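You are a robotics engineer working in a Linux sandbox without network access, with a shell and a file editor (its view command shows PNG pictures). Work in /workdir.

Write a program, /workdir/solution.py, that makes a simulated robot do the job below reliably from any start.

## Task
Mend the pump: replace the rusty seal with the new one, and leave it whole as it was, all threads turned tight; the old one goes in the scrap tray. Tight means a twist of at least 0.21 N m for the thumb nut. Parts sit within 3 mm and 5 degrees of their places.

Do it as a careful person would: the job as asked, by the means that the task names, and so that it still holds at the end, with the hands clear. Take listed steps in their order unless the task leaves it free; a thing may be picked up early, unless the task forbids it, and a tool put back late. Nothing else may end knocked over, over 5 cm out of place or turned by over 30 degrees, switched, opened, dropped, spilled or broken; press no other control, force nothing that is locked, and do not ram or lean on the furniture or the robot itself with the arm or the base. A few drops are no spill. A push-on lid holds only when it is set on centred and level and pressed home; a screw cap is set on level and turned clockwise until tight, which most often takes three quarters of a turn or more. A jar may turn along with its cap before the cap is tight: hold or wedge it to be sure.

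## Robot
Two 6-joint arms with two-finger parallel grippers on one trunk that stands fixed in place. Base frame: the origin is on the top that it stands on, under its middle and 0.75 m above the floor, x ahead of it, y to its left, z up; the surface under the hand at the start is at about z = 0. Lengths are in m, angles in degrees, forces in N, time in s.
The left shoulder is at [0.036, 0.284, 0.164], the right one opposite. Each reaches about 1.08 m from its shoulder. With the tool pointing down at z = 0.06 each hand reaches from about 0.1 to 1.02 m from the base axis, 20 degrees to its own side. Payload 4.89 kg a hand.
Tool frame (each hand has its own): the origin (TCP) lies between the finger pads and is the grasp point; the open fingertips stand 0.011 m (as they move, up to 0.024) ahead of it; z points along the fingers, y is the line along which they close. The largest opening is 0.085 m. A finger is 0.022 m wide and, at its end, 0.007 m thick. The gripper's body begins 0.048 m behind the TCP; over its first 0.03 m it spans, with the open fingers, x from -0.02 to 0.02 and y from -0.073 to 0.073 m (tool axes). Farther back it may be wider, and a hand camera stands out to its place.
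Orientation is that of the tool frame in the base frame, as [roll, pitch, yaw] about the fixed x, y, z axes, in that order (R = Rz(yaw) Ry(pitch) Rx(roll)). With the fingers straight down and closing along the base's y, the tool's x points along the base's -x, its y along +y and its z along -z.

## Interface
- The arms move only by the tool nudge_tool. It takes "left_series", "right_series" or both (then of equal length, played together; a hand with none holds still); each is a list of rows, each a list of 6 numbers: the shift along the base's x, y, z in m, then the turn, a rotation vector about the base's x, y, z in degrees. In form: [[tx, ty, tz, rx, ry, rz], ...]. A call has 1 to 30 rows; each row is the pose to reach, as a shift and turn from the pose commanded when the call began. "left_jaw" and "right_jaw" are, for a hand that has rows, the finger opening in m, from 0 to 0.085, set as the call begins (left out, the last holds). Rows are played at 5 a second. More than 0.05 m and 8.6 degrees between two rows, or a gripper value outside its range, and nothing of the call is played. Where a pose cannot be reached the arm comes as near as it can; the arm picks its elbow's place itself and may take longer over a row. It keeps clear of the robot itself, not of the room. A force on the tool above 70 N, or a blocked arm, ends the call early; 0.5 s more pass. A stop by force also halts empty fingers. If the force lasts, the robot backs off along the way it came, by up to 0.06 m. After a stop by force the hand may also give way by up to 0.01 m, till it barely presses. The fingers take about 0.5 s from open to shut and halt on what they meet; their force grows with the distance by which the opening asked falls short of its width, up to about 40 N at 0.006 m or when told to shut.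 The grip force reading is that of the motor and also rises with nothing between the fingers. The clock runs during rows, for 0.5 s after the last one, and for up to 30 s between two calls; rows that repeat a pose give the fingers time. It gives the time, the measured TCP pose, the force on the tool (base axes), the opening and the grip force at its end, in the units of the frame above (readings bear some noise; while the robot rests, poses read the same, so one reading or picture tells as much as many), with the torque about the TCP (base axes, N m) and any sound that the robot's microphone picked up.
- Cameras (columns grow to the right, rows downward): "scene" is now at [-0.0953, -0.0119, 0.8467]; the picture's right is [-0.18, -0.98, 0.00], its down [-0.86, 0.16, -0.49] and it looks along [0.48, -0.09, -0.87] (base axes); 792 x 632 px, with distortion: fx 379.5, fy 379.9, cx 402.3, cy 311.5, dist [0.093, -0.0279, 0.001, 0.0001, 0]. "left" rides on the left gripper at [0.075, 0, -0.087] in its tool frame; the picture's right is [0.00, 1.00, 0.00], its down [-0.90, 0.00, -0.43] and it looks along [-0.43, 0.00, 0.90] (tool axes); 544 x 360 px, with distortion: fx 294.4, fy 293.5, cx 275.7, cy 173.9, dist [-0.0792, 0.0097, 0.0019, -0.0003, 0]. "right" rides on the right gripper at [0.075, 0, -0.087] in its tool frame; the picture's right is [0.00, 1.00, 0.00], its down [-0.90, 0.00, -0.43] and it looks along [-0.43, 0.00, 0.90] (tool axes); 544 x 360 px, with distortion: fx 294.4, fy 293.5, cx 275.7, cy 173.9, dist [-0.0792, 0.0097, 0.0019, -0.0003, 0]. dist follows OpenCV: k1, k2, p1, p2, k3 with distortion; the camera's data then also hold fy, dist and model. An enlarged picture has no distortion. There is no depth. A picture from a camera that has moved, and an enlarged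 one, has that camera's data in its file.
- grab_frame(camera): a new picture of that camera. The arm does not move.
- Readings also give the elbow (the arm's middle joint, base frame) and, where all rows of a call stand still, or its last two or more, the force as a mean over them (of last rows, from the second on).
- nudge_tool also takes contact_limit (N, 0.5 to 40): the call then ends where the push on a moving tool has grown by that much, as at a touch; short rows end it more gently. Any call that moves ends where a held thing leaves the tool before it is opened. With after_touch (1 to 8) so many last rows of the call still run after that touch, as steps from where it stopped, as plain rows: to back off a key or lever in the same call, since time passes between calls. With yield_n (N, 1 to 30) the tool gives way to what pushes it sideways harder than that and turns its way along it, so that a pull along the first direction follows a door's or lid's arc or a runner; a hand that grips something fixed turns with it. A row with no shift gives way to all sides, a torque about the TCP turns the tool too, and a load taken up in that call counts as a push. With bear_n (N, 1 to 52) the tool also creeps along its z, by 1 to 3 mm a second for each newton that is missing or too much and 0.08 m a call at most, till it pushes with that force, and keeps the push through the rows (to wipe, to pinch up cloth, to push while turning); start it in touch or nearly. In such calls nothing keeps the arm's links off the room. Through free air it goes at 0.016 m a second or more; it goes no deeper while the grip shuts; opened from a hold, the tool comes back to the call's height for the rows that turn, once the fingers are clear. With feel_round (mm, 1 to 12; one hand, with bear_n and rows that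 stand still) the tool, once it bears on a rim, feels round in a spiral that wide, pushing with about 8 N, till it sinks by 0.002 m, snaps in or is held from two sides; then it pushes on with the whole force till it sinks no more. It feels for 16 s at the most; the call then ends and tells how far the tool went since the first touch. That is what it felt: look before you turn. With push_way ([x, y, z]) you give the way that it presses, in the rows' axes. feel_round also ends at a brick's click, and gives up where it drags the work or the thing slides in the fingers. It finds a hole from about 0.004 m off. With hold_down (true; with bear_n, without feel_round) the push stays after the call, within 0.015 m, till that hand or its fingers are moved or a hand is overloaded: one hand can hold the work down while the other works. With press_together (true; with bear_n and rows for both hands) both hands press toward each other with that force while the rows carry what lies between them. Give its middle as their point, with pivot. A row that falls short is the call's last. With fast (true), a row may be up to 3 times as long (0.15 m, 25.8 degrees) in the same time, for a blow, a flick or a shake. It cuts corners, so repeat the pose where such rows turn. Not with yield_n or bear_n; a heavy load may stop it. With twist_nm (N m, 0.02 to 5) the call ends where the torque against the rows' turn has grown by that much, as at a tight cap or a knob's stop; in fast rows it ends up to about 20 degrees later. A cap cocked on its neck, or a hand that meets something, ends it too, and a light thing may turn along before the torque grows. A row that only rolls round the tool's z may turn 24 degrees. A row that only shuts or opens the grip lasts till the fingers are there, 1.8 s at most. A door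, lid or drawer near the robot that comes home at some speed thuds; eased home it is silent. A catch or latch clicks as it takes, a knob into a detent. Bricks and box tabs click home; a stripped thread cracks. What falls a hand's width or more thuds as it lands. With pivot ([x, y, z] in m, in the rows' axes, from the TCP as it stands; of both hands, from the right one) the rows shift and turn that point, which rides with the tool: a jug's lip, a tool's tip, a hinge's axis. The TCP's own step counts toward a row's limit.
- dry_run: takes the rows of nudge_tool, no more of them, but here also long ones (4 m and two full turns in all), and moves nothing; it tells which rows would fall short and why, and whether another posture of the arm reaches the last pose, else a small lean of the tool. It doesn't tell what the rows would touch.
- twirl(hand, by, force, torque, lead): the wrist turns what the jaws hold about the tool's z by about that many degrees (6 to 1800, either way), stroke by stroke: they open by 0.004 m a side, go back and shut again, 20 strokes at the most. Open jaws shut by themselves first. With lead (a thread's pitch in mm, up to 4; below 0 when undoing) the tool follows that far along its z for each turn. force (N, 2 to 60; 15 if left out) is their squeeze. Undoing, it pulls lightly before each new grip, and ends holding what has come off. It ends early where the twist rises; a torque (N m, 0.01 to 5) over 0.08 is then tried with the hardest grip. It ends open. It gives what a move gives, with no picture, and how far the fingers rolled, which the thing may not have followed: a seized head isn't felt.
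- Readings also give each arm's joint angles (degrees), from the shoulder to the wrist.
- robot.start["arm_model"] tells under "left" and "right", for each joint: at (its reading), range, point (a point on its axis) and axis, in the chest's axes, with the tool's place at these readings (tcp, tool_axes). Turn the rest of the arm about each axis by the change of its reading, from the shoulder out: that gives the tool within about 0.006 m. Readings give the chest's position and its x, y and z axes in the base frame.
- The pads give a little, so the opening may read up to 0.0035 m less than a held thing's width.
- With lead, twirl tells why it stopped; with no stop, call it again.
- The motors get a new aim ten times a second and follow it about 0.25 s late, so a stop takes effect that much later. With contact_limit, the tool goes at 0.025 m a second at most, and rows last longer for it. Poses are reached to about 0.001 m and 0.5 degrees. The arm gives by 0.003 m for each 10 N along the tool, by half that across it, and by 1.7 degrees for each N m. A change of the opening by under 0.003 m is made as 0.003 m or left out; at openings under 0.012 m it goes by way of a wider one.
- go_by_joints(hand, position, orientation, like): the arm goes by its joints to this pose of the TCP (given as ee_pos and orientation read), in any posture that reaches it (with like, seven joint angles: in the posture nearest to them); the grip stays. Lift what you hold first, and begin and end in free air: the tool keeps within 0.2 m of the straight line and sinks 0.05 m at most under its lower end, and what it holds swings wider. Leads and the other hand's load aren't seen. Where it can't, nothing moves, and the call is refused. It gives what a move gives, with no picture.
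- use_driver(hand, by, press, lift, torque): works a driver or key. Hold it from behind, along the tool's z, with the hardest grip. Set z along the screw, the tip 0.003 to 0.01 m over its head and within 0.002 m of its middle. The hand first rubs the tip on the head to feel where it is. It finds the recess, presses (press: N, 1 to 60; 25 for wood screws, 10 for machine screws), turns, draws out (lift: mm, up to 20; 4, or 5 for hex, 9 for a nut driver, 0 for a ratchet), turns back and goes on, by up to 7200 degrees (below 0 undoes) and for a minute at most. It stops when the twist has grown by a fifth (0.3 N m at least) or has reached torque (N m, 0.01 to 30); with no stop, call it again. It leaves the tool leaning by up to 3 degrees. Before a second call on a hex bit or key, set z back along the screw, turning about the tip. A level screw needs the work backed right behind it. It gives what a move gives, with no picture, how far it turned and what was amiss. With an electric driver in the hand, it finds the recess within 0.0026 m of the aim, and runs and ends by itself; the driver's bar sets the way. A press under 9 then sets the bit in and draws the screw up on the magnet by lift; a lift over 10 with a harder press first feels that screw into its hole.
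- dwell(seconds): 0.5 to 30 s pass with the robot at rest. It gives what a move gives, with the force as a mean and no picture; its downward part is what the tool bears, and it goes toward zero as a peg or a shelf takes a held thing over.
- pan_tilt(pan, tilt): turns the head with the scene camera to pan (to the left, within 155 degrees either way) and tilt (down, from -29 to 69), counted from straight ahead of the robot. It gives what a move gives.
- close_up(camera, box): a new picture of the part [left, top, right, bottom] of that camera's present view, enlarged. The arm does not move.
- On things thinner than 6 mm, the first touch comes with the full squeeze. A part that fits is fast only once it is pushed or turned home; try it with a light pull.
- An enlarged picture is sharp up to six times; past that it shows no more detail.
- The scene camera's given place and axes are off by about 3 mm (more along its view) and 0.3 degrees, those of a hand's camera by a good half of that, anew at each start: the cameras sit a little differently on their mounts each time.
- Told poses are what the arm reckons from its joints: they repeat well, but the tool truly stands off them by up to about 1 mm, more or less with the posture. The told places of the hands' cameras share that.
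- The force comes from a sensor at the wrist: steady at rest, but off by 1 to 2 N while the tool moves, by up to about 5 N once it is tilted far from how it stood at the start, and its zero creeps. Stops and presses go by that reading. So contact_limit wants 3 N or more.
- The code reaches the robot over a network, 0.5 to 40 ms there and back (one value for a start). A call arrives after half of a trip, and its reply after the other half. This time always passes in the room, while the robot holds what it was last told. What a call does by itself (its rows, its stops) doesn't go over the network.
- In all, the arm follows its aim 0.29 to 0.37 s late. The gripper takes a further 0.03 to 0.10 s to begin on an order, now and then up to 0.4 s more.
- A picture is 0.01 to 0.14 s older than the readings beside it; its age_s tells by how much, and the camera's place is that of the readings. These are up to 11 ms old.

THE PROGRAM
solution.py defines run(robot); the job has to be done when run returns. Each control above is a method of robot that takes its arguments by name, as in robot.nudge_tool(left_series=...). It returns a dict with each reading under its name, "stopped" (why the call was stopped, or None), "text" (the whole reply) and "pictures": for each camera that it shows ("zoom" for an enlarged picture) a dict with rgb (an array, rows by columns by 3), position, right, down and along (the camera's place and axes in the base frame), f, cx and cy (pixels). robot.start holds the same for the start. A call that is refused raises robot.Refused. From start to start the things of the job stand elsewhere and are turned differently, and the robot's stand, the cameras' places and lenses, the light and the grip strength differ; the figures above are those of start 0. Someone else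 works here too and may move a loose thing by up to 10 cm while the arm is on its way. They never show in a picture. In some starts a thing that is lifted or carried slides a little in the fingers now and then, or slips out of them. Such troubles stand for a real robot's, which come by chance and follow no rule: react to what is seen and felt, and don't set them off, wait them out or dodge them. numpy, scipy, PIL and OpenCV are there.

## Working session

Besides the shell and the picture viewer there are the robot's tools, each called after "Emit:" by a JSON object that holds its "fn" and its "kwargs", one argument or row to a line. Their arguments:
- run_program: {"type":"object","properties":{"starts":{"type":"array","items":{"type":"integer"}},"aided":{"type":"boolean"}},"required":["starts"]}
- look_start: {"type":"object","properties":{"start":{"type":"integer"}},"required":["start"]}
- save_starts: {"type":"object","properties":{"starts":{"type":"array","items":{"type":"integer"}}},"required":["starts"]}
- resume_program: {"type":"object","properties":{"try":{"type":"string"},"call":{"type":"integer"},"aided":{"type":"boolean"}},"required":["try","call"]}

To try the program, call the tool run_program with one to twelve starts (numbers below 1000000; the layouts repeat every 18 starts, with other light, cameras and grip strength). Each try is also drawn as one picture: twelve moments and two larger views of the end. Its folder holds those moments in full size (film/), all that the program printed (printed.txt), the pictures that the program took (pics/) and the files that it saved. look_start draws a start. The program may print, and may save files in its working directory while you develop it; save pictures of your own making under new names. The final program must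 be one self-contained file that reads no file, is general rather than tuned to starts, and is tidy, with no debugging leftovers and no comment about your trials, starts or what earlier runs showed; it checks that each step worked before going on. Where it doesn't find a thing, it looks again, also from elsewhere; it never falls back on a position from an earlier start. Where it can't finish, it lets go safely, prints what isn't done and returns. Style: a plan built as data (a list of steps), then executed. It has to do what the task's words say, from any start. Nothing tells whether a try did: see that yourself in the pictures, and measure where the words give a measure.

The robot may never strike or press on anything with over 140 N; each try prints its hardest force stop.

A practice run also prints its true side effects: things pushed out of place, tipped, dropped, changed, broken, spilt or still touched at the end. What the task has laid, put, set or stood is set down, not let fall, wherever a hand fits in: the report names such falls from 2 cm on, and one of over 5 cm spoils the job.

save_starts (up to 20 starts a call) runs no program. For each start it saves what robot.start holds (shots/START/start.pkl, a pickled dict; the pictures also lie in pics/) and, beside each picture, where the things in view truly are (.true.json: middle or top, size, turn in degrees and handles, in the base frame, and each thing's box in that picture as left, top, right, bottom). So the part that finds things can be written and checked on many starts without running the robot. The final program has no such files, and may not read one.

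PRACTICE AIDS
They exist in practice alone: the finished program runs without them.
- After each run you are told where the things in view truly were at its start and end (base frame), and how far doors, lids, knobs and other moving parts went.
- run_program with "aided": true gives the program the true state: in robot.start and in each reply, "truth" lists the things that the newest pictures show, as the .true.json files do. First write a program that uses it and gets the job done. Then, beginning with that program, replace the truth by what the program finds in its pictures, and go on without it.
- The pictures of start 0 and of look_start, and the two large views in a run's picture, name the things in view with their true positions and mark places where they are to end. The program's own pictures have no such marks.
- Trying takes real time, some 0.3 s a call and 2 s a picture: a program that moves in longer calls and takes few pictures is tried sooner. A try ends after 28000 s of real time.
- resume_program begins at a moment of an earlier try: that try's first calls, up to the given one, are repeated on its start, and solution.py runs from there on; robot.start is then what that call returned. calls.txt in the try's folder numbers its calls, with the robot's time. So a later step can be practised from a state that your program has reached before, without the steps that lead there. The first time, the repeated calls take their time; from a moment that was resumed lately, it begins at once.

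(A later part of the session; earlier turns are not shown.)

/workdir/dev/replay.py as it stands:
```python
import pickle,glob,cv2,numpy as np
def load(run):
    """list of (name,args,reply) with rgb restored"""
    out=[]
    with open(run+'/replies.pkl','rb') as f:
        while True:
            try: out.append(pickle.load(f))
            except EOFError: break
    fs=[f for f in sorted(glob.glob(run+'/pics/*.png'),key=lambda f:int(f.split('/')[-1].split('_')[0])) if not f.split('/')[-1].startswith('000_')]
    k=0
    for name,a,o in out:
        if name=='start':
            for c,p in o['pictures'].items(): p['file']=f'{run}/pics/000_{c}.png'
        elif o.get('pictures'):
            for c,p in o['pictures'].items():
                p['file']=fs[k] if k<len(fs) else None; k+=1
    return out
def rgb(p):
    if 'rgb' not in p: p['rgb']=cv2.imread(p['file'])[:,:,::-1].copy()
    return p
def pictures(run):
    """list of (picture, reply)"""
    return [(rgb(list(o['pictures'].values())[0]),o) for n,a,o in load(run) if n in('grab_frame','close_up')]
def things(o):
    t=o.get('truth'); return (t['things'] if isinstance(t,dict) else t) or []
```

```bash
cd /workdir; sed -n 421,900p dev/p5_job.py; cat dev/harness.py dev/trace.py dev/ed.py
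```

```text
        self.release(LOST)
        self.check_pump(part)

    def press_on(self, cap):
        self.take_square(cap)
        self.insert(cap, slack=0.009)
        self.feel(self.hand.aim.shifted(-0.03 * UP), 40)
        if self.comes_off(0.0018):
            raise Trouble("the shaft cap does not hold")
        self.release(LOST)
        self.check_pump(cap)

    def screw_on(self, nut):
        hand = self.hand
        if nut.state == LOST:
            self.search(nut)
        if self.held is nut or not self.bench.on_stud(nut):
            self.take_square(nut)
            self.insert(nut, rise=THREAD, slack=0.003)
            self.release(RESTING)
            nut.pose = self.bench.pump * nut.seat.shifted(THREAD * UP)
        self.close_in(nut, self.over_stud(nut, -ROLL_LIMIT))
        nut.state = RESTING
        for _ in range(14):
            if nut.pose.p[2] > nut.seat.p[2] + 0.0016:
                self.stroke(nut, ROLL_LIMIT - hand.roll, twist_nm=TIGHT)
            else:
                self.stroke(nut, min(ROLL_LIMIT - hand.roll, 280), rate=10.0, twist_nm=TIGHT)
            tight = "torque" in (hand.stopped or "") and abs(hand.torque[2]) > 0.25
            hand.set_jaw(nut.width + 0.009)
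            if tight:
                break
            hand.spin(-ROLL_LIMIT - hand.roll, None)
        self.go(hand.aim.backed(0.05), step=0.015)
        self.check_pump(nut)
        if not tight:
            nut.state = RESTING
            raise Trouble(f"{nut.name} does not get tight")

    def withdraw(self):
        self.travel(self.hand.shape.rolled(np.array([0.35, -0.2, 0.43]), -UP, 0.0), jaw=0.085)

    def lower(self):
        """Set the held part down on whatever is under the hand."""
        self.feel(Pose(at_height(self.hand.aim.p, 0.0), self.hand.aim.R), 4, step=0.005)
        self.release(LOST)

    def give_up(self):
        """Set down what is held and get the hand clear."""
        for action in (lambda: self.held and self.set_down(self.bench.free_spots(self.held)),
                       lambda: self.held and self.lower(),
                       lambda: self.held or self.withdraw()):
            with contextlib.suppress(Trouble, self.hand.robot.Refused):
                action()


def make_plan(mechanic):
    """The job as a list of steps, each as (what it does, action, parts it handles)."""
    part = mechanic.bench.parts
    nuts = [part[f"nut {k}"] for k in (1, 2, 3)]
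    return [("swing the left arm aside", mechanic.clear_view, []),
            ("find the pump and the scrap tray", mechanic.survey, []),
            *[(f"unscrew {nut.name}", mechanic.unscrew, [nut]) for nut in nuts],
            ("take off the cover", mechanic.lay_aside, [part["cover"]]),
            ("take out the diffuser", mechanic.lay_aside, [part["diffuser"]]),
            ("pull off the shaft cap", mechanic.pull_off, [part["shaft cap"]]),
            ("take out the impeller", mechanic.lay_aside, [part["impeller"]]),
            ("put the rusty seal in the scrap tray", mechanic.scrap, [part["rusty seal"]]),
            ("fit the new seal", mechanic.fit, [part["new seal"]]),
            ("fit the impeller", mechanic.fit, [part["impeller"]]),
            ("press on the shaft cap", mechanic.press_on, [part["shaft cap"]]),
            ("fit the diffuser", mechanic.fit, [part["diffuser"]]),
            ("fit the cover", mechanic.fit, [part["cover"]]),
            *[(f"screw {nut.name} tight", mechanic.screw_on, [nut]) for nut in nuts],
            ("draw the hand clear", mechanic.withdraw, [])]


def run(robot):
    mechanic = Mechanic(robot)
    plan = make_plan(mechanic)
    for number, (task, action, parts) in enumerate(plan):
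        for _ in range(6):
            try:
                action(*parts)
                break
            except (Trouble, robot.Refused) as trouble:
                print(f"{task}: {trouble}")
        else:
            mechanic.give_up()
            print("Not done: " + "; ".join(step[0] for step in plan[number:]) + ".")
            return
    print("The pump is mended.")


# ================= development harness (not part of the final program)
import pickle as _pickle, time as _time, traceback as _tb, builtins as _bi
_T0 = _time.time(); _LIMIT = 5400; _PICS = 260
def note(*a):
    with open('log.txt', 'a') as f: _bi.print(*a, file=f)
def _things(o):
    t = o.get('truth')
    return (t['things'] if isinstance(t, dict) else t) or []
class _Spy:
    def __init__(s, robot):
        s._r = robot; s.start = robot.start; s.Refused = robot.Refused; s.n = 0; s.pics = 0; s.dry = 0; s.truth = []; s.last = robot.start
        s._keep('start', {}, robot.start)
    def _keep(s, name, k, o):
        o = dict(o)
        if o.get('pictures'):
            o['pictures'] = {c: {a: b for a, b in p.items() if a != 'rgb'} for c, p in o['pictures'].items()}
        with open('replies.pkl', 'ab') as f: _pickle.dump((name, k, o), f)
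    def __getattr__(s, name):
        fn = getattr(s._r, name)
        def call(**k):
            t = _time.time()
            if t - _T0 > _LIMIT or s.pics > _PICS: raise RuntimeError('dev limit')
            try: o = fn(**k)
            except s.Refused as e:
                note('  REFUSED', name, e); s._keep(name, k, {'refused': str(e)}); raise
            s.n += 1
            if name != 'dry_run': s._keep(name, k, o)
            if 'time' in o: s.last = o
            if name in ('close_up', 'grab_frame'):
                s.pics += 1; s.truth = _things(o)
                note('  #%d picture %d %s %s' % (s.n, s.pics, name, k))
            elif name == 'dry_run':
                s.dry += 1
                for a in o:
                    if 'short' in a: note('  dry', str(o[a])[str(o[a]).find('('):][:150])
            else:
                h = k.get('hand') or ('left' if 'left_series' in k else 'right')
                rows = k.get(h + '_series', [])
                extra = {a: b for a, b in k.items() if 'series' not in a}
                snd = [l for l in o['text'].split('\n') if 'sound' in l or 'hear' in l]
                note('  #%d t=%.0f(%.0fs) %s %s n=%d %s | p %s o %s F %s T %s gap %s %s q6 %s%s%s' % (s.n, o['time'], _time.time() - t, h[0], name[:5], len(rows), extra, o[h + '_ee_pos'], o[h + '_orientation'], o[h + '_ft_force'], o[h + '_ft_torque'], o[h + '_finger_gap'], o[h + '_finger_force'], o[h + '_joint angles'][6], ' STOP ' + o['stopped'][:110] if o['stopped'] else '', ' ' + str(snd) if snd else ''))
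            return o
        return call
_plain_run = run
def run(robot):
    try: _plain_run(_Spy(robot))
    except Exception:
        note(_tb.format_exc()); _bi.print(_tb.format_exc()[-150:])


# ---- tracing of the vision results (development only)
_R = [None]; _fits = []
_said = []
def print(*a):
    note('PRINT', *a)
    if a not in _said: _bi.print(a[0][:110])
    _said.append(a)
    if _said.count(a) >= 3: raise RuntimeError('dev: same trouble thrice')
def _mm(v): return (np.array(v) * 1000).round(1).tolist()
_NAMES = {'cover': 'pump cover', 'diffuser': 'diffuser plate'}
def _true(part, pose):
    name = 'thumb nut' if 'nut' in part.name else _NAMES.get(part.name, part.name)
    c = pose.apply(part.height / 2 * UP)
    xs = sorted((x for x in _R[0].truth if x['name'] == name), key=lambda x: np.linalg.norm(np.array(x['centre']) - c))
    return 'TRUE %s tilt %s yaw %s' % (xs[0]['centre'], xs[0].get('tilt'), xs[0]['yaw']) if xs else ''
_fit_edges = fit_edges
def fit_edges(*a, **k):
    f = _fit_edges(*a, **k); _fits.append(f); del _fits[:-40]; return f
def _wrap(cls, name, after):
    fn = getattr(cls, name)
    def w(self, *a, **k):
        t = _time.time(); r = fn(self, *a, **k); after(self, r, *a, **k)
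        if _time.time() - t > 6 and cls is Bench: note('   SLOW', name, round(_time.time() - t))
        return r
    setattr(cls, name, w)
def _confirm(s, r, part, views, *a, **k):
    f = _fits[-1]; note('   confirm', part.name, r, _mm(f.pose.p), 'tilt %.1f yaw %.1f share %.2f n %d col %.2f' % (f.pose.tilt, f.pose.yaw, f.share, f.count, part.colour_share(views, f.pose, s.bodies(but=part))), _true(part, f.pose))
_wrap(Bench, 'confirm', _confirm)
_wrap(Bench, 'fit_pump', lambda s, r, views, *a, **k: note('   pump', bool(r), _mm((r or _fits[-1]).pose.p)[:2], 'yaw %.2f share %.2f n %d views %d' % ((r or _fits[-1]).pose.yaw, (r or _fits[-1]).share, (r or _fits[-1]).count, len(views)), ('mount %s %s' % (_mm(r.mount.p), turn_between(np.eye(3), r.mount.R).round(2))) if r and k.get('mount_slack') else ''))
_wrap(Bench, 'sightings', lambda s, r, part, *a: note('   sightings', part.name, [_mm(p) for p in r]))
_wrap(Bench, 'find_tray', lambda s, r, *a: note('   tray', r, s.tray and (_mm(s.tray.p), s.tray.yaw)))
_wrap(Mechanic, 'check_grip', lambda s, r: note('   grip', s.held.name, _mm(s.grip.p), 'tilt %.1f' % s.grip.tilt, 'steady %.2f slid %.2f n %d' % (_fits[-2].share, _fits[-1].share, _fits[-2].count), 'slid at', _mm((r.tool.inverse() * _fits[-1].pose).p), 'world', _mm((r.tool * s.grip).p), _true(s.held, r.tool * s.grip)))
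_wrap(Mechanic, 'grasp', lambda s, r, part: note('   grasped', part.name, _mm(s.grip.p), 'tilt %.1f' % s.grip.tilt))
_wrap(Mechanic, 'choose', lambda s, r, *a: note('   chose', _mm(r.p), 'yaw %.0f lean %.0f' % (r.yaw, 180 - r.tilt), 'dry', _R[0].dry))
_make_plan = make_plan
def make_plan(m):
    _R[0] = m.hand.robot; _R.append(m)
    def logged(task, action):
        def f(*a): note('STEP', task); return action(*a)
        return f
    return [(t, logged(t, a), p) for t, a, p in _make_plan(m)]
def edit(f,*pairs):
    s=open(f).read()
    for a,b in pairs:
        assert s.count(a)==1,(f,a,s.count(a))
        s=s.replace(a,b)
    open(f,'w').write(s)
def between(f,a,b,new):
    s=open(f).read(); i=s.index(a); j=s.index(b,i); open(f,'w').write(s[:i]+new+s[j:])
P1,P2,P3,P4,P5=['/workdir/dev/'+n+'.py' for n in ('p1_geom','p2_vision','p3_hand','p4_bench','p5_job')]
```

```bash
cd /workdir; cat dev/mock.py; cat dev/ev.py dev/lg.py; ls runs
```

```text
"""toy stand-in for the robot: painter's renderer + kinematic contacts. usage: mock.py layout [drop=name:pose ...]"""
import sys,os,pickle,json,glob,time
W='/workdir/'; sys.path.insert(0,W+'dev')
src=''.join(open(W+'dev/'+n+'.py').read() for n in ('p1_geom','p2_vision','p3_hand','p4_bench','p5_job','harness','trace'))
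lay=int(sys.argv[1]); opts=sys.argv[2:]; out=f'/tmp/mock{lay}'; os.makedirs(out,exist_ok=True); os.chdir(out)
for f in glob.glob('*'): os.remove(f)
open('prog.py','w').write(src); exec(compile(src,'prog.py','exec'))
rng=np.random.default_rng(lay+len(opts))
RGB=dict(teal=(55,105,120),blue=(55,95,180),brass=(170,130,40),red=(180,55,50),rust=(135,85,62),white=(215,207,188),dark=(40,40,42),wood=(165,138,103),floor=(175,115,95),paper=(190,190,190),steel=(170,170,175))
LAY={0:(.145,.1,.155,-.23,0,.097,-.118,.357,.308,-88),2:(.195,.1,.167,-.083,-124,.088,.171,.422,.36,-94),3:(.195,.15,.06,-.15,10,.344,.208,.5,.313,-89),5:(.195,.1,.19,-.11,30,.031,-.206,.467,.293,-88),
 11:(.145,.05,.003,-.227,40,.385,.012,.374,.328,-91),14:(.145,0,.16,-.19,60,-.002,-.194,.4,.27,-100),16:(.195,.05,.2,-.26,90,.072,.093,.423,.216,-92),4:(.195,.1,.21,-.23,90,.258,-.096,.466,.287,-71)}[lay%18]
def ring_quads(shape,cols,n=36):
    Q,C=[],[]; o=heading(np.linspace(0,360,n+1))
    for (x,y,r,b,lo,hi),c in zip(shape,cols):
        prof=[(r,z) for z in np.linspace(lo,hi,int((hi-lo)/0.008)+2)]+[(q,hi) for q in np.linspace(r,b,int((r-b)/0.008)+2)[1:]]+([(b,z) for z in np.linspace(hi,lo,int((hi-lo)/0.008)+2)[1:]] if b else [(0,lo)])+[(q,lo) for q in np.linspace(b,r,int((r-b)/0.008)+2)[1:]]
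        for (r0,z0),(r1,z1) in zip(prof,prof[1:]):
            if r0==r1==0: continue
            A,B=r0*o+(x,y,z0),r1*o+(x,y,z1); Q.append(np.stack([A[:-1],A[1:],B[1:],B[:-1]],1)); C+=[RGB[c]]*n
    return np.concatenate(Q),np.array(C,float)
def box_quads(lo,hi,c,step=0.015):
    Q=[]; lo,hi=np.array(lo,float),np.array(hi,float)
    for k in range(3):
        i,j=(k+1)%3,(k+2)%3; a=np.linspace(lo[i],hi[i],int((hi[i]-lo[i])/step)+2); b=np.linspace(lo[j],hi[j],int((hi[j]-lo[j])/step)+2)
        for s,v in((-1,lo[k]),(1,hi[k])):
            for a0,a1 in zip(a,a[1:]):
                for b0,b1 in zip(b,b[1:]):
                    q=np.zeros((4,3)); q[:,k]=v; q[:,i]=(a0,a1,a1,a0); q[:,j]=(b0,b0,b1,b1); Q.append(q[::s])
    return np.array(Q),np.array([RGB[c]]*len(Q),float)
class Mock:
    class Refused(Exception): pass
    def __init__(s):
        st=pickle.load(open(W+'shots/0/start.pkl','rb')); s.start=dict(st); s.t=0; s.npic=0
        s.aim={h:Hand(s,h).pose for h in('left','right')}; s.pose=dict(s.aim); s.gap=0.085; s.F=np.zeros(3); s.T=np.zeros(3)
        p=st['pictures']['right']; s.p=p; s.seat=s.pose['right'].inverse()*View(p,Pose(np.zeros(3)),Pose(np.zeros(3)),0).camera
        s.mount=Pose(rng.normal(0,0.001,3),turn(rng.normal(0,0.1,3)))
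        s.pump=standing([LAY[0],LAY[1],0]); s.tray=standing([LAY[2],LAY[3],0],LAY[4]); s.leaf=standing([LAY[7],LAY[8],0],LAY[9]+90)*standing([-0.0965,-0.21,0])
        s.parts=make_parts(); s.held=None; s.lifts={}
        for q in s.parts.values():
            q.pose=s.pump*q.seat; q.quads=ring_quads(q.shape,q.colours); q.fast='nut' in q.name or 'cap' in q.name; q.turned=0
        s.parts['new seal'].pose=standing([LAY[5],LAY[6],0])
        s.static=[(ring_quads(np.vstack([HOUSING,MOTOR]),['teal','teal','steel']+['teal']*3+['steel']*3+['teal']*2),s.pump),(box_quads((0,-.087,.12),(.035,-.054,.15),'brass'),s.pump),(box_quads((-.12,-.027,0),(.07,.027,.118),'dark'),standing([0,0,0])),(box_quads((0,0,0),(.32,.42,.002),'paper',.04),s.leaf*Pose(np.zeros(3),turn([0,-55,0])))]
        s.static+=[(box_quads(a,b,'brass'),s.tray) for a,b in(((-.06,-.05,0),(-.057,.05,.028)),((.057,-.05,0),(.06,.05,.028)),((-.06,-.05,0),(.06,-.047,.028)),((-.06,.047,0),(.06,.05,.028)))]
        s.ground=[(box_quads((-1,-1.2,-.76),(1,1.2,-.75),'floor',.2),standing([0,0,0])),(box_quads((LAY[0]+.45,-1.2,-.7),(LAY[0]+.46,1.2,.3),'paper',.1),standing([0,0,0])),(box_quads((-.06,-.6,-.02),(LAY[0]+.45,.9,0),'wood',.05),standing([0,0,0])),(box_quads((-.06,-.05,0),(.06,.05,.004),'brass'),s.tray)]
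        s.events=dict(o.split('=') for o in opts)
    def render(s,f,cx,cy,dist):
        told=s.pose['right']*s.seat; pic=dict(position=told.p.round(4),right=told.R[:,0],down=told.R[:,1],along=told.R[:,2],f=f,cx=cx,cy=cy,dist=dist,rgb=np.zeros((4,4,3)))
        v=View(pic,s.seat,s.mount,0); im=np.full((720,1088,3),120,np.uint8); tip=tip_reach(s.gap); g=s.gap/2
        fingers=[(box_quads((-.011,a,tip-.045),(.011,a+.008,tip),'dark',.008),s.pose['right']) for a in(g,-g-.008)]
        for group in [[x] for x in s.ground]+[s.static+[(q.quads,q.pose) for q in s.parts.values()]+fingers]:
            Q=np.concatenate([P.apply(q) for (q,c),P in group]); C=np.concatenate([c for (q,c),P in group])
            N=unit(np.cross(Q[:,2]-Q[:,0],Q[:,3]-Q[:,1])); M=Q.mean(1); L=(Q-v.camera.p)@v.camera.R
            uv=v.project(Q); ok=(((v.camera.p-M)*N).sum(1)>0)&(L[...,2]>0.01).all(1)&(uv.max(1)>0).all(1)&(uv.min(1)<(544,360)).all(1)
            C=(C*((0.72+0.28*N[:,2]+0.05*N[:,0])*(1+0.8*np.clip(M[:,2],0,1)))[:,None]).clip(0,255); uv=((uv*2+0.5)*16).round().astype(np.int32)
            for k in sorted(np.nonzero(ok)[0],key=(-np.linalg.norm(M-v.camera.p,axis=1)).__getitem__): cv2.fillConvexPoly(im,uv[k],C[k].tolist(),8,4)
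        pic['rgb']=(cv2.resize(im,(544,360),interpolation=cv2.INTER_AREA)+rng.normal(0,2,(360,544,3))).clip(0,255).astype(np.uint8)
        s.npic+=1; cv2.imwrite('%03d.png'%s.npic,pic['rgb'][:,:,::-1]); return pic
    def truth(s): return [dict(name='thumb nut' if 'nut' in q.name else _NAMES.get(q.name,q.name),centre=q.pose.apply(q.height/2*UP).round(4).tolist(),tilt=round(q.pose.tilt),yaw=round(q.pose.yaw)) for q in s.parts.values()]
    def grab_frame(s,camera): return dict(pictures={camera:s.render(s.p['f'],s.p['cx'],s.p['cy'],s.p['dist'])},truth=s.truth())
    def close_up(s,camera,box):
        assert 0<=box[0]<box[2]<=544 and 0<=box[1]<box[3]<=360,box
        k=360/(box[3]-box[1]); return dict(pictures={'zoom':s.render(s.p['f']*k,(s.p['cx']-box[0])*k,(s.p['cy']-box[1])*k,np.zeros(5))},truth=s.truth())
    def dry_run(s,right_series): assert len(right_series)<=30 and np.abs(np.diff([[0]*6]+right_series,axis=0)).max()<90,right_series; return {}
    def support(s,q,pose):
        if gap_xy(pose.p,s.pump.p)<0.08 and pose.p[2]>0.1:
            if 'nut' in q.name: return 0.1685 if min(gap_xy(pose.p,x) for x in s.pump.apply(STUDS))<0.001 else 0.1785
            return q.seat.p[2] if gap_xy(pose.p,s.pump.p)<(0.0012 if q.symmetry else 0.002) else 0.17
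        return 0.004 if (np.abs(s.tray.inverse().apply(pose.p)[:2])<(.055,.045)).all() else 0.0
    def rest(s,q,tilt=None):
        a=q.pose.R[:,2]; t=q.pose.tilt if tilt is None else tilt; h=unit(at_height(a,0)) if tilt is None else heading(rng.uniform(0,360))
        c=q.centre; R=swing(a,UP if t<50 else h if t<130 else -UP)@q.pose.R; q.pose=Pose(c-R@q.middle,R); q.pose=q.pose.shifted((s.support(q,q.pose)-q.lowest(q.pose))*UP)
    def nudge_tool(s,left_series=None,right_series=None,right_jaw=None,contact_limit=None,twist_nm=None):
        h='left' if left_series else 'right'; rows=np.array(left_series or right_series); assert 1<=len(rows)<=30; a0=s.aim[h]; prev=a0; stop=None
        for r in rows:
            P=Pose(a0.p+r[:3],turn(r[3:])@a0.R); d=turn_between(prev.R,P.R)
            assert np.linalg.norm(P.p-prev.p)<=0.05 and (np.linalg.norm(d)<=8.6 or np.linalg.norm(d)<=24 and np.linalg.norm(np.cross(d,P.R[:,2]))<0.1),(r,d); prev=P
        if right_jaw is not None:
            T=s.pose['right']
            if right_jaw>0.01:
                if s.held:
                    q,s.held=s.held,None
                    if not q.fast:
                        z=q.lowest(q.pose); s.rest(q)
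                        if z-q.lowest(q.pose)>0.01: note('MOCK fall',z-q.lowest(q.pose))
                s.gap=right_jaw
            elif not s.held:
                s.gap=0
                for q in s.parts.values():
                    l=T.inverse().apply(q.pose.apply(q.shape[q.handle,4:].mean()*UP))
                    if abs(l[0])<0.01 and abs(l[1])<0.007 and 0.012<l[2]<0.027:
                        if not q.fast: q.pose=q.pose.shifted(-l[1]*T.R[:,1])
                        s.held,s.gap,s.grip=q,q.width,T.inverse()*q.pose; s.z0=T.p[2]; s.lifts[q.name]=s.lifts.get(q.name,0)+(not q.fast or 'cap' in q.name)
        for r in rows:
            s.t+=0.2; P=Pose(a0.p+r[:3],turn(r[3:])@a0.R); roll=turn_between(s.aim[h].R,P.R)@P.R[:,2]; s.aim[h]=s.pose[h]=P; q=s.held; s.F=np.zeros(3); s.T=np.zeros(3)
            if h=='left': continue
            assert abs(ArmShape(s.start,h).roll(P))<175
            for q2 in s.parts.values():
                if q2 is not q and 'move:'+q2.name in s.events and q2.pose.p[2]<0.01 and not q and np.linalg.norm(P.p-q2.pose.p)<0.14 and s.t>100: q2.pose=q2.pose.shifted(0.09*heading(float(s.events.pop('move:'+q2.name)))); note('MOCK moved')
            if not q: continue
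            new=P*s.grip
            if 'nut' in q.name and abs(roll)>9 and abs(new.p[2]-0.165)<0.006:
                if not q.fast and roll>0: q.fast,q.turned=True,2160
                if q.fast:
                    q.turned-=roll; q.pose=standing(at_height(q.pose.p,0.161+max(q.turned,0)/360*PITCH)); q.fast=q.turned<=2160
                    if q.turned<-25 and twist_nm: stop='the torque grew'; s.T[2]=-.4; break
                    continue
            if q.fast:
                s.F[2]=(q.pose.p[2]-new.p[2])/0.0003
                if 'cap' in q.name and s.F[2]<-20: q.fast=False
                else: s.pose[h]=P.shifted((q.pose.p[2]-new.p[2])*UP); continue
            dip=max(s.support(q,new)-q.lowest(new),s.support(q,new)*(new.p[2]<0.1)-(P.apply([[x,0,tip_reach(s.gap)] for x in(-.011,.011)])[:,2].min()),0); s.F[2]=dip/0.0003; s.pose[h]=P.shifted(dip*UP); q.pose=s.pose[h]*s.grip
            if 'cap' in q.name and s.F[2]>25 and new.p[2]>0.1: q.fast=True
            if contact_limit and s.F[2]>contact_limit: stop="the commanded pose now lies on the row's line"; s.aim[h]=s.pose[h]; s.F[2]=1; break
            k=f'{q.name}:{s.lifts[q.name]}'
            if 'slide:'+k in s.events and P.p[2]>s.z0+0.06: s.grip=s.grip.shifted(np.array(eval(s.events.pop('slide:'+k)))/1000); note('MOCK slide')
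            if 'drop:'+k in s.events and P.p[2]>s.z0+0.06:
                x,y,z,t=eval(s.events.pop('drop:'+k)); q.pose=standing([x,y,z]); s.rest(q,t)
                if z: q.pose=q.pose.shifted((z-q.lowest(q.pose))*UP)
                s.held=None; s.gap=0; stop='the held thing left the tool'; note('MOCK drop',q.pose.p); break
        o=dict(s.start,time=s.t,stopped=stop,text='',pictures={}); s.t+=0.5
        for g in('left','right'):
            o[g+'_ee_pos']=s.pose[g].p.round(4).tolist(); o[g+'_orientation']=Rotation.from_matrix(s.pose[g].R).as_euler('xyz',degrees=True).round(1).tolist()
        o.update(right_ft_force=s.F.round(1).tolist(),right_ft_torque=s.T.tolist(),right_finger_gap=round(s.gap,4)); return o
m=Mock(); t0=time.time(); run(m)
_bi.print('sim %.0f s, real %.0f s, %d pictures'%(m.t,time.time()-t0,m.npic),'unused',m.events)
_bi.print(' | '.join('%s %s %s'%(q.name,_mm((m.pump*q.seat).inverse().apply(q.pose.p)),q.fast) for q in m.parts.values()))
# offline access to a full run: list of (view, following log line)
import sys,re,glob,json; sys.path.insert(0,'/workdir/dev')
exec(open('/workdir/dev/vis.py').read()); exec(open('/workdir/dev/p3_hand.py').read()); exec(open('/workdir/dev/p4_bench.py').read())
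def run_items(run):
    run='/workdir/runs/'+run; L=open(run+'/log.txt').read().split('\n'); mount=I
    for l in L:
        m=re.search(r'mount (\[.*?\]) \[(.*?)\]',l)
        if m: mount=mount*Pose(np.array(eval(m[1]))/1000,turn(np.array(m[2].split(),float)))
    R=load(run); s=R[0][2]; p=dict(s['pictures']['right'],rgb=np.zeros((4,4,3)))
    tool=Pose(np.array(s['right_ee_pos']),Rotation.from_euler('xyz',s['right_orientation'],degrees=True).as_matrix())
    seat=tool.inverse()*View(p,I,I,0).camera; pics=[]; gap=.085
    for n,a,o in R:
        if 'right_finger_gap' in o: gap=o['right_finger_gap']
        if n in('grab_frame','close_up'): pics.append((list(o['pictures'].values())[0],gap,things(o)))
    def view(k):
        p,gap,T=pics[k-1]; p=rgb(p); v=View(p,seat,mount,gap); v.raw=p['rgb']; v.things=T; return v
    items=[]; k=0
    for l in L:
        m=re.search(r' picture (\d+)',l)
        if m: k=int(m[1])
        elif not l.startswith('  #'): items.append((k,l))
    return view,items
import sys,re
# lg.py run "from-regex" "to-regex" : compact log
run,a,b=sys.argv[1:4]; on=False; skip=int(sys.argv[4]) if len(sys.argv)>4 else 0
for l in open(f'/workdir/runs/{run}/log.txt'):
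    if on and re.search(b,l): break
    if not on and re.search(a,l):
        if skip: skip-=1; continue
        on=True
    if on:
        l=re.sub(r"\(\d+s\) r nudge",'',l.rstrip()); l=re.sub(r"\{'camera.*",'',l).replace("'right_jaw'",'jaw').replace("'contact_limit'",'cl').replace(' {} |','').replace(', ',' ')
        l=re.sub(r' o \[(\S+) (\S+) (\S+)\]',lambda m:' o[%.1f %s %s]'%(((float(m[1]))%360-180),m[2],m[3]),l)
        if ' picture ' in l and '-p' not in sys.argv: continue
        print(l[:215])
002_start1
003_start0
004_start4
005_start4
006_start4
006_start6
006_start7
006_start9
007_start10
007_start4
007_start5
007_start6
007_start7
007_start8
007_start9
008_start4
008_start7
008_start9
009_start18
009_start19
009_start20
009_start21
009_start22
009_start23
009_start25
009_start29
009_start30
009_start32
009_start33
009_start34
010_start37
010_start40
010_start42
010_start44
010_start46
010_start47
010_start49
010_start53
010_start55
010_start58
010_start60
010_start66
011_start0
011_start11
011_start14
011_start16
011_start19
011_start2
011_start3
011_start30
011_start33
011_start4
011_start5
011_start7
012_start0
012_start11
012_start14
012_start2
012_start21
012_start5
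```

```bash
cd /workdir; cat dev/stats.py dev/t7.py dev/vis.py; python dev/stats.py 012; for s in 0 2 5 11 14 21; do echo == $s; python dev/lg.py 012_start$s "STEP pull off" "chose" 0 >/dev/null; awk '/grasped shaft cap/{c++} c==1&&/nudge/{n++; if(n<=9) print}' runs/012_start$s/log.txt | sed -E 's/.*\| p \[[^,]*, [^,]*, ([^]]*)\].* F \[[^,]*, [^,]*, ([^]]*)\].*q6 [-0-9.]*/\1 \2/' | tr '\n' ';' | cut -c1-300; echo; done
```

```text
import sys,re,glob,collections,numpy as np
C=collections.defaultdict(list); G=collections.defaultdict(list); P=[]
for r in sorted(sum((glob.glob(f'/workdir/runs/{a}_*') for a in sys.argv[1:]),[])):
    for l in open(r+'/log.txt'):
        m=re.match(r'   confirm (.*?) (True|False) (\[.*?\]) tilt (\S+) yaw (\S+) share (\S+) n (\d+) col (\S+)(?: TRUE (\[.*?\]))?',l)
        if m:
            n=re.sub(r' \d','',m[1]); e=np.hypot(*(np.array(eval(m[3]))[:2]-1000*np.array(eval(m[9]))[:2])) if m[9] else np.nan
            C[n,m[2]].append((float(m[6]),float(m[8]),e,int(m[7])))
            if m[2]=='False': print(r[-11:],l.strip()[:170])
        m=re.match(r'   grip (.*?) (\[.*?\]) tilt (\S+) steady (\S+) slid (\S+) n (\d+) slid at (\[.*?\])',l)
        if m:
            G[re.sub(r' \d','',m[1])].append((float(m[4]),float(m[5])))
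            if float(m[5])>float(m[4])+0.04 or float(m[4])<0.55: print(r[-11:],l.strip()[:220])
        m=re.match(r'   pump (\S+) (\[.*?\]) yaw (\S+) share (\S+) n \d+ views (\d+)',l)
        if m: P.append((int(m[5]),float(m[4]),float(m[3]),m[1]=='True'))
q=lambda a:np.nanpercentile(a,[0,10,50,100]).round(2)
for k,v in sorted(C.items()):
    v=np.array(v); print(k,len(v),'share',q(v[:,0]),'col',q(v[:,1]),'err',q(v[:,2])[2:],'n',v[:,3].min())
for k,v in G.items(): v=np.array(v); print('grip',k,len(v),q(v[:,0]),q(v[:,1]-v[:,0]))
P=np.array(P)
for n in (1,2): print('pump',n,q(P[P[:,0]==n,1]),q(P[P[:,0]==n,2]),P[P[:,0]==n,3].mean())
exec(open('dev/vis.py').read())
for run in sorted(sum((glob.glob(f'runs/{a}_*') for a in sys.argv[1:]),[])):
    gap=1; prev=None; tool=None
    for n,a,o in load(run):
        if 'right_ee_pos' in o:
            tool=Pose(np.array(o['right_ee_pos']),Rotation.from_euler('xyz',o['right_orientation'],degrees=True).as_matrix()); t=o['time']; force=o['right_finger_force']
            if force<10 or o['right_finger_gap']<0.005: prev=None
        if n in('grab_frame','close_up') and force>10:
            xs=sorted((x for x in things(o) if 'centre' in x),key=lambda x:np.linalg.norm(tool.inverse().apply(x['centre'])-[0,0,0.02]))
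            xs=[x for x in xs if prev is None or x['name']==prev[0]]
            if not xs: continue
            x=xs[0]; l=tool.inverse().apply(x['centre'])*1000
            if prev and (np.linalg.norm(l-prev[1])>1.8 or abs(x.get('tilt',0)-prev[2])>1) and (x['name']!='pump cover' or abs(l[2]-prev[1][2])>1.5 or np.linalg.norm(l-prev[1])>2): print(run[5:],round(t),x['name'],(l-prev[1]).round(1),'tilt',prev[2],x.get('tilt'),'lean',round(180-tool.tilt))
            prev=(x['name'],l,x.get('tilt',0))
import sys; sys.path.insert(0,'/workdir/dev')
from replay import *; from mont import mont
import json
exec(open('/workdir/dev/p1_geom.py').read()); exec(open('/workdir/dev/p2_vision.py').read())
NOM=Pose(np.array([0.075,0,-0.087]),np.array([[0,1,0],[-0.9022,0,-0.4313],[-0.4313,0,0.9022]]).T)
I=Pose(np.zeros(3))
def mkview(p,gap=0.085,mount=I):
    v=View(p,NOM,mount,gap); v.raw=p['rgb']; return v
def views_of(run,mount=I):
    out=[]; gap=0.085
    for n,a,o in load(run):
        if 'right_finger_gap' in o: gap=o['right_finger_gap']
        if n in('grab_frame','close_up'):
            p=list(o['pictures'].values())[0]
            if p['file'] is None: break
            v=mkview(rgb(p),gap,mount); v.things=things(o); out.append(v)
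    return out
def file_view(f,gap,mount=I):
    p=json.load(open(f[:-4]+'.json')); p['file']=f; return mkview(rgb(p),gap,mount)
def overlay(v,bodies,scale=2,others=(),mask=False):
    im=cv2.resize(v.raw[:,:,::-1],None,fx=scale,fy=scale,interpolation=cv2.INTER_CUBIC)
    if mask:
        uu,vv=np.meshgrid(np.arange(0,544,4.),np.arange(0,360,4.)); d=np.stack([(uu-v.middle[0])/v.focal[0],(vv-v.middle[1])/v.focal[1],np.ones_like(uu)],-1)
        P=v.camera.apply(d.reshape(-1,3)*0.3)
        for u in v.project(P[~v.shows(P)]): cv2.circle(im,tuple(((u+0.5)*scale).astype(int).tolist()),1,(255,0,255),-1)
    for shape,pose in bodies:
        P,N=visible_edges(v,shape,pose,others)
        for u in v.project(P): cv2.circle(im,tuple((((u+0.5)*scale-0.5)*16).astype(int).tolist()),16,(0,255,0),-1,cv2.LINE_AA,4)
    return im
def three(*row,yaw=0.):
    return [(*(62*heading(a+yaw)[:2]),*row) for a in (0.,120.,240.)]
def circle_fit(items,shape,k,which,top,reach=0.001,free=(1,1),others=()):
    """items: (view,pose); fit radius/height of one circle of ring(s) k; returns r,z (mm), mean distinctness"""
    ks=np.atleast_1d(k); r=shape[ks[0],2 if which=='o' else 3]; z=shape[ks[0],5 if top else 4]; r0,z0=r,z
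    for it in range(3):
        A,b,w=[],[],[]
        for v,pose in items:
          for k in ks:
            out=heading(np.linspace(0,360,90,endpoint=False)); c=at_height(shape[k],0)
            seen=in_sight(v,pose.apply(c+r0*out+z0*UP),[(shape,pose),*others])
            P=pose.apply(c+r*out+z*UP)[seen]; o=out[seen]@pose.R.T
            if len(P)<3: continue
            N=unit(np.cross(unit(P-v.camera.p),np.cross(UP,o))); off,d=edge_offsets(v,P,N,reach)
            A.append(np.c_[(N*o).sum(1)*free[0],N[:,2]*free[1]]); b.append(off); w.append(d)
        if not A: return None
        A,b,w=np.vstack(A),np.concatenate(b),np.concatenate(w); x=np.zeros(2)
        for _ in range(6):
            ww=w/(1+((b-A@x)/0.0003)**2); x=np.linalg.solve(A.T@(A*ww[:,None])+0.05*np.eye(2),A.T@(ww*b))
        r+=x[0]; z+=x[1]
    return round(r*1000,2),round(z*1000,2),round(float(w.mean()),2),round(float(np.median(np.abs(b-A@x)))*1000,2),len(b)
def all_truth(run):
    T={}
    for n,a,o in load(run):
        for x in things(o): T.setdefault(x['name'],x)
    lay=int(run.split('start')[-1])%18
    for f in glob.glob(f'/workdir/shots/{lay}/pics/*.true.json'):
        t=json.load(open(f))
        for x in (t['things'] if isinstance(t,dict) else t): T.setdefault(x['name'],x)
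    return T
/012_start0 grip shaft cap [-1.1, -0.2, 29.5] tilt 178.4 steady 0.65 slid 0.75 n 69 slid at [-1.1, -0.2, 29.5] world [372.4, -34.5, 48.1] TRUE [0.37, -0.034, 0.058] tilt 0 yaw -90.0
/012_start0 grip shaft cap [-0.4, -0.2, 27.2] tilt 179.8 steady 0.78 slid 0.85 n 69 slid at [-1.6, -0.2, 28.6] world [145.5, 99.2, 190.4] TRUE [0.145, 0.1, 0.198] tilt 0 yaw -90.0
012_start11 grip nut 1 [0.5, -0.1, 27.2] tilt 180.0 steady 0.83 slid 0.88 n 79 slid at [0.1, -0.2, 28.3] world [368.7, -98.0, 49.5] TRUE [0.369, -0.098, 0.058] tilt 0 yaw -112.0
012_start11 grip shaft cap [-1.4, -0.1, 29.6] tilt 178.6 steady 0.67 slid 0.76 n 69 slid at [-1.4, -0.1, 29.6] world [316.2, -65.6, 46.8] TRUE [0.314, -0.065, 0.057] tilt 0 yaw -90.0
012_start11 grip shaft cap [-1.7, -0.2, 29.3] tilt 178.6 steady 0.82 slid 0.91 n 69 slid at [-1.7, -0.2, 29.3] world [146.6, 49.6, 187.9] TRUE [0.145, 0.05, 0.198] tilt 0 yaw -90.0
012_start11 grip nut 1 [0.2, -0.2, 26.7] tilt 179.8 steady 0.88 slid 0.93 n 86 slid at [-0.2, -0.2, 27.4] world [207.0, 49.2, 190.8] TRUE [0.207, 0.05, 0.199] tilt 0 yaw 97.0
012_start14 grip nut 1 [0.4, 0.0, 27.1] tilt 180.0 steady 0.82 slid 0.90 n 78 slid at [-0.2, 0.1, 28.1] world [370.1, -98.5, 50.1] TRUE [0.37, -0.098, 0.057] tilt 0 yaw -112.0
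012_start14 grip shaft cap [0.9, 0.1, 26.7] tilt 179.9 steady 0.82 slid 0.89 n 69 slid at [-0.9, 0.0, 29.0] world [394.5, -209.9, 50.3] TRUE [0.395, -0.21, 0.058] tilt 0 yaw -90.0
012_start14 confirm rusty seal False [144.9, 0.1, 125.0] tilt 0.0 yaw 0.1 share 0.87 n 133 col 0.23 TRUE [0.145, 0.0, 0.131] tilt 0 yaw -90.0
012_start14 confirm rusty seal False [145.0, 0.6, 124.7] tilt 0.7 yaw -0.0 share 0.87 n 129 col 0.25 TRUE [0.145, 0.0, 0.131] tilt 0 yaw -90.0
012_start14 confirm rusty seal False [144.7, 0.5, 124.9] tilt 0.4 yaw -0.0 share 0.86 n 133 col 0.25 TRUE [0.145, 0.0, 0.131] tilt 0 yaw -90.0
/012_start2 grip nut 1 [0.1, 0.0, 27.0] tilt 179.9 steady 0.83 slid 0.88 n 80 slid at [-1.1, -0.0, 28.8] world [369.6, -97.9, 49.9] TRUE [0.37, -0.098, 0.058] tilt 0 yaw -113.0
/012_start2 grip nut 3 [-0.3, 0.0, 26.9] tilt 180.0 steady 0.82 slid 0.87 n 81 slid at [-1.1, 0.0, 27.8] world [393.7, -162.3, 49.6] TRUE [0.394, -0.162, 0.058] tilt 0 yaw -113.0
/012_start2 grip shaft cap [-1.4, 0.1, 27.6] tilt 178.6 steady 0.74 slid 0.82 n 69 slid at [-1.4, 0.1, 27.6] world [306.8, -81.9, 48.4] TRUE [0.305, -0.082, 0.057] tilt 0 yaw -90.0
/012_start2 grip shaft cap [-1.4, 0.1, 28.7] tilt 178.8 steady 0.72 slid 0.82 n 69 slid at [-1.4, 0.1, 28.7] world [196.8, 99.5, 187.9] TRUE [0.195, 0.1, 0.197] tilt 0 yaw -90.0
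/012_start2 grip cover [-0.2, 0.0, 54.4] tilt 179.5 steady 0.48 slid 0.75 n 632 slid at [-0.2, 0.0, 54.4] world [194.4, 99.6, 188.9] TRUE [0.204, 0.099, 0.211] tilt 0 yaw -92.0
012_start21 grip nut 2 [-1.2, -0.1, 29.4] tilt 178.7 steady 0.74 slid 0.88 n 100 slid at [-1.2, -0.1, 29.4] world [323.0, -145.8, 47.3] TRUE [0.323, -0.146, 0.056] tilt 0 yaw -143.0
012_start21 grip nut 3 [0.3, -0.1, 27.1] tilt 179.9 steady 0.78 slid 0.86 n 100 slid at [-0.2, -0.1, 28.2] world [393.8, -162.2, 49.9] TRUE [0.394, -0.162, 0.058] tilt 0 yaw -137.0
012_start21 grip shaft cap [-2.6, -0.3, 29.3] tilt 178.5 steady 0.74 slid 0.92 n 66 slid at [-2.6, -0.3, 29.3] world [372.6, -34.3, 47.2] TRUE [0.371, -0.034, 0.058] tilt 0 yaw -72.0
012_start21 grip shaft cap [-1.6, -0.2, 29.3] tilt 178.7 steady 0.74 slid 0.84 n 59 slid at [-1.6, -0.2, 29.3] world [197.1, 149.8, 187.3] TRUE [0.195, 0.15, 0.198] tilt 0 yaw -72.0
/012_start5 grip nut 1 [-0.1, -0.2, 28.3] tilt 179.4 steady 0.76 slid 0.87 n 82 slid at [-0.1, -0.2, 28.3] world [369.7, -98.1, 49.4] TRUE [0.369, -0.098, 0.058] tilt 0 yaw -112.0
/012_start5 grip shaft cap [-1.6, -0.2, 29.3] tilt 178.9 steady 0.80 slid 0.89 n 69 slid at [-1.6, -0.2, 29.3] world [372.0, -34.1, 47.7] TRUE [0.37, -0.034, 0.058] tilt 0 yaw -90.0
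/012_start5 grip new seal [-0.3, -0.1, 28.5] tilt 170.0 steady 0.62 slid 0.68 n 149 slid at [-1.0, 0.0, 29.6] world [306.0, -25.5, 51.0] TRUE [0.306, -0.026, 0.057] tilt 0 yaw -31.0
/012_start5 grip shaft cap [-0.9, -0.2, 28.7] tilt 178.9 steady 0.80 slid 0.89 n 69 slid at [-0.9, -0.2, 28.7] world [196.8, 100.3, 188.8] TRUE [0.196, 0.1, 0.198] tilt 1 yaw -90.0
('cover', 'True') 60 share [0.7  0.73 0.76 0.8 ] col [0.77 0.79 0.82 0.87] err [ 9.3  10.05] n 578.0
('diffuser', 'True') 55 share [0.69 0.74 0.79 0.87] col [0.8  0.86 0.91 0.98] err [0.51 1.04] n 294.0
('impeller', 'True') 55 share [0.67 0.72 0.75 0.87] col [0.78 0.83 0.93 0.99] err [0.57 1.61] n 192.0
('new seal', 'True') 36 share [0.73 0.75 0.82 0.88] col [0.4  0.55 0.77 0.98] err [0.54 2.76] n 124.0
('nut', 'True') 196 share [0.69 0.74 0.83 0.88] col [0.6  0.78 0.87 0.97] err [0.51 1.61] n 80.0
('rusty seal', 'False') 3 share [0.86 0.86 0.87 0.87] col [0.23 0.23 0.25 0.25] err [0.58 0.6 ] n 129.0
('rusty seal', 'True') 36 share [0.77 0.78 0.84 0.88] col [0.56 0.56 0.73 0.91] err [0.57 1.17] n 133.0
('shaft cap', 'True') 55 share [0.58 0.71 0.78 0.86] col [0.64 0.68 0.75 0.91] err [0.45 1.7 ] n 62.0
grip nut 42 [0.74 0.82 0.86 0.95] [-0.05  0.    0.01  0.14]
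grip cover 11 [0.48 0.74 0.78 0.81] [0.   0.   0.   0.27]
grip diffuser 11 [0.68 0.7  0.72 0.76] [-0.03 -0.02  0.    0.03]
grip shaft cap 11 [0.65 0.67 0.74 0.82] [0.07 0.07 0.09 0.18]
grip impeller 11 [0.74 0.75 0.79 0.83] [0.01 0.01 0.03 0.04]
grip rusty seal 5 [0.73 0.74 0.79 0.8 ] [0.   0.   0.01 0.04]
grip new seal 6 [0.62 0.67 0.74 0.77] [-0.18 -0.14 -0.07  0.06]
pump 1 [0.59 0.6  0.66 0.84] [-0.46 -0.2  -0.05  0.17] 1.0
pump 2 [0.56 0.58 0.62 0.78] [-0.6  -0.12 -0.04  0.14] 1.0
== 0
0.184 -6.7;0.184 -9.5;0.184 -11.7;0.184 -14.5;0.184 -16.3;0.1841 -18.8;0.1927 0.4 ['heard: pop'];0.2425 0.2;0.2426 1.2;

== 2
0.1833 -9.2;0.1833 -12.8;0.1833 -16.1;0.1892 -0.3 ['heard: pop'];0.2391 -0.7;0.2389 -0.2;0.0762 -0.2;0.0378 0.3;0.0258 0.9 STOP stopped in row 8 (right hand): the force on the tool changed by as much as was asked; the commanded pose now l;

== 5
0.1835 -8.7;0.1835 -12.4;0.1835 -15.5;0.1896 -0.1 ['heard: pop'];0.2393 -1.1;0.2393 -0.2;0.077 0.4;0.0394 0.1;0.0261 0.9 STOP stopped in row 9 (right hand): the force on the tool changed by as much as was asked; the commanded pose now l;

== 11
0.1838 -10.3;0.1838 -13.8;0.1888 -1.2 ['heard: pop'];0.2386 -1.1;0.2389 -1.0;0.0764 -0.8;0.0396 -1.2;0.0263 -0.3 STOP stopped in row 9 (right hand): the force on the tool changed by as much as was asked; the commanded pose now l;0.0262 -1.1;

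== 14
0.1839 -7.9;0.1839 -10.5;0.1839 -13.0;0.1839 -15.6;0.1839 -18.2;0.1918 -0.6 ['heard: pop'];0.2415 -0.7;0.2415 -0.9;0.0772 -0.4;

== 21
0.1841 -5.8;0.1841 -9.4;0.1841 -12.5;0.1893 0.2 ['heard: pop'];0.2397 0.2;0.2395 0.2;0.0765 0.0;0.0395 0.3;0.0259 1.6 STOP stopped in row 9 (right hand): the force on the tool changed by as much as was asked; the commanded pose now l;
```

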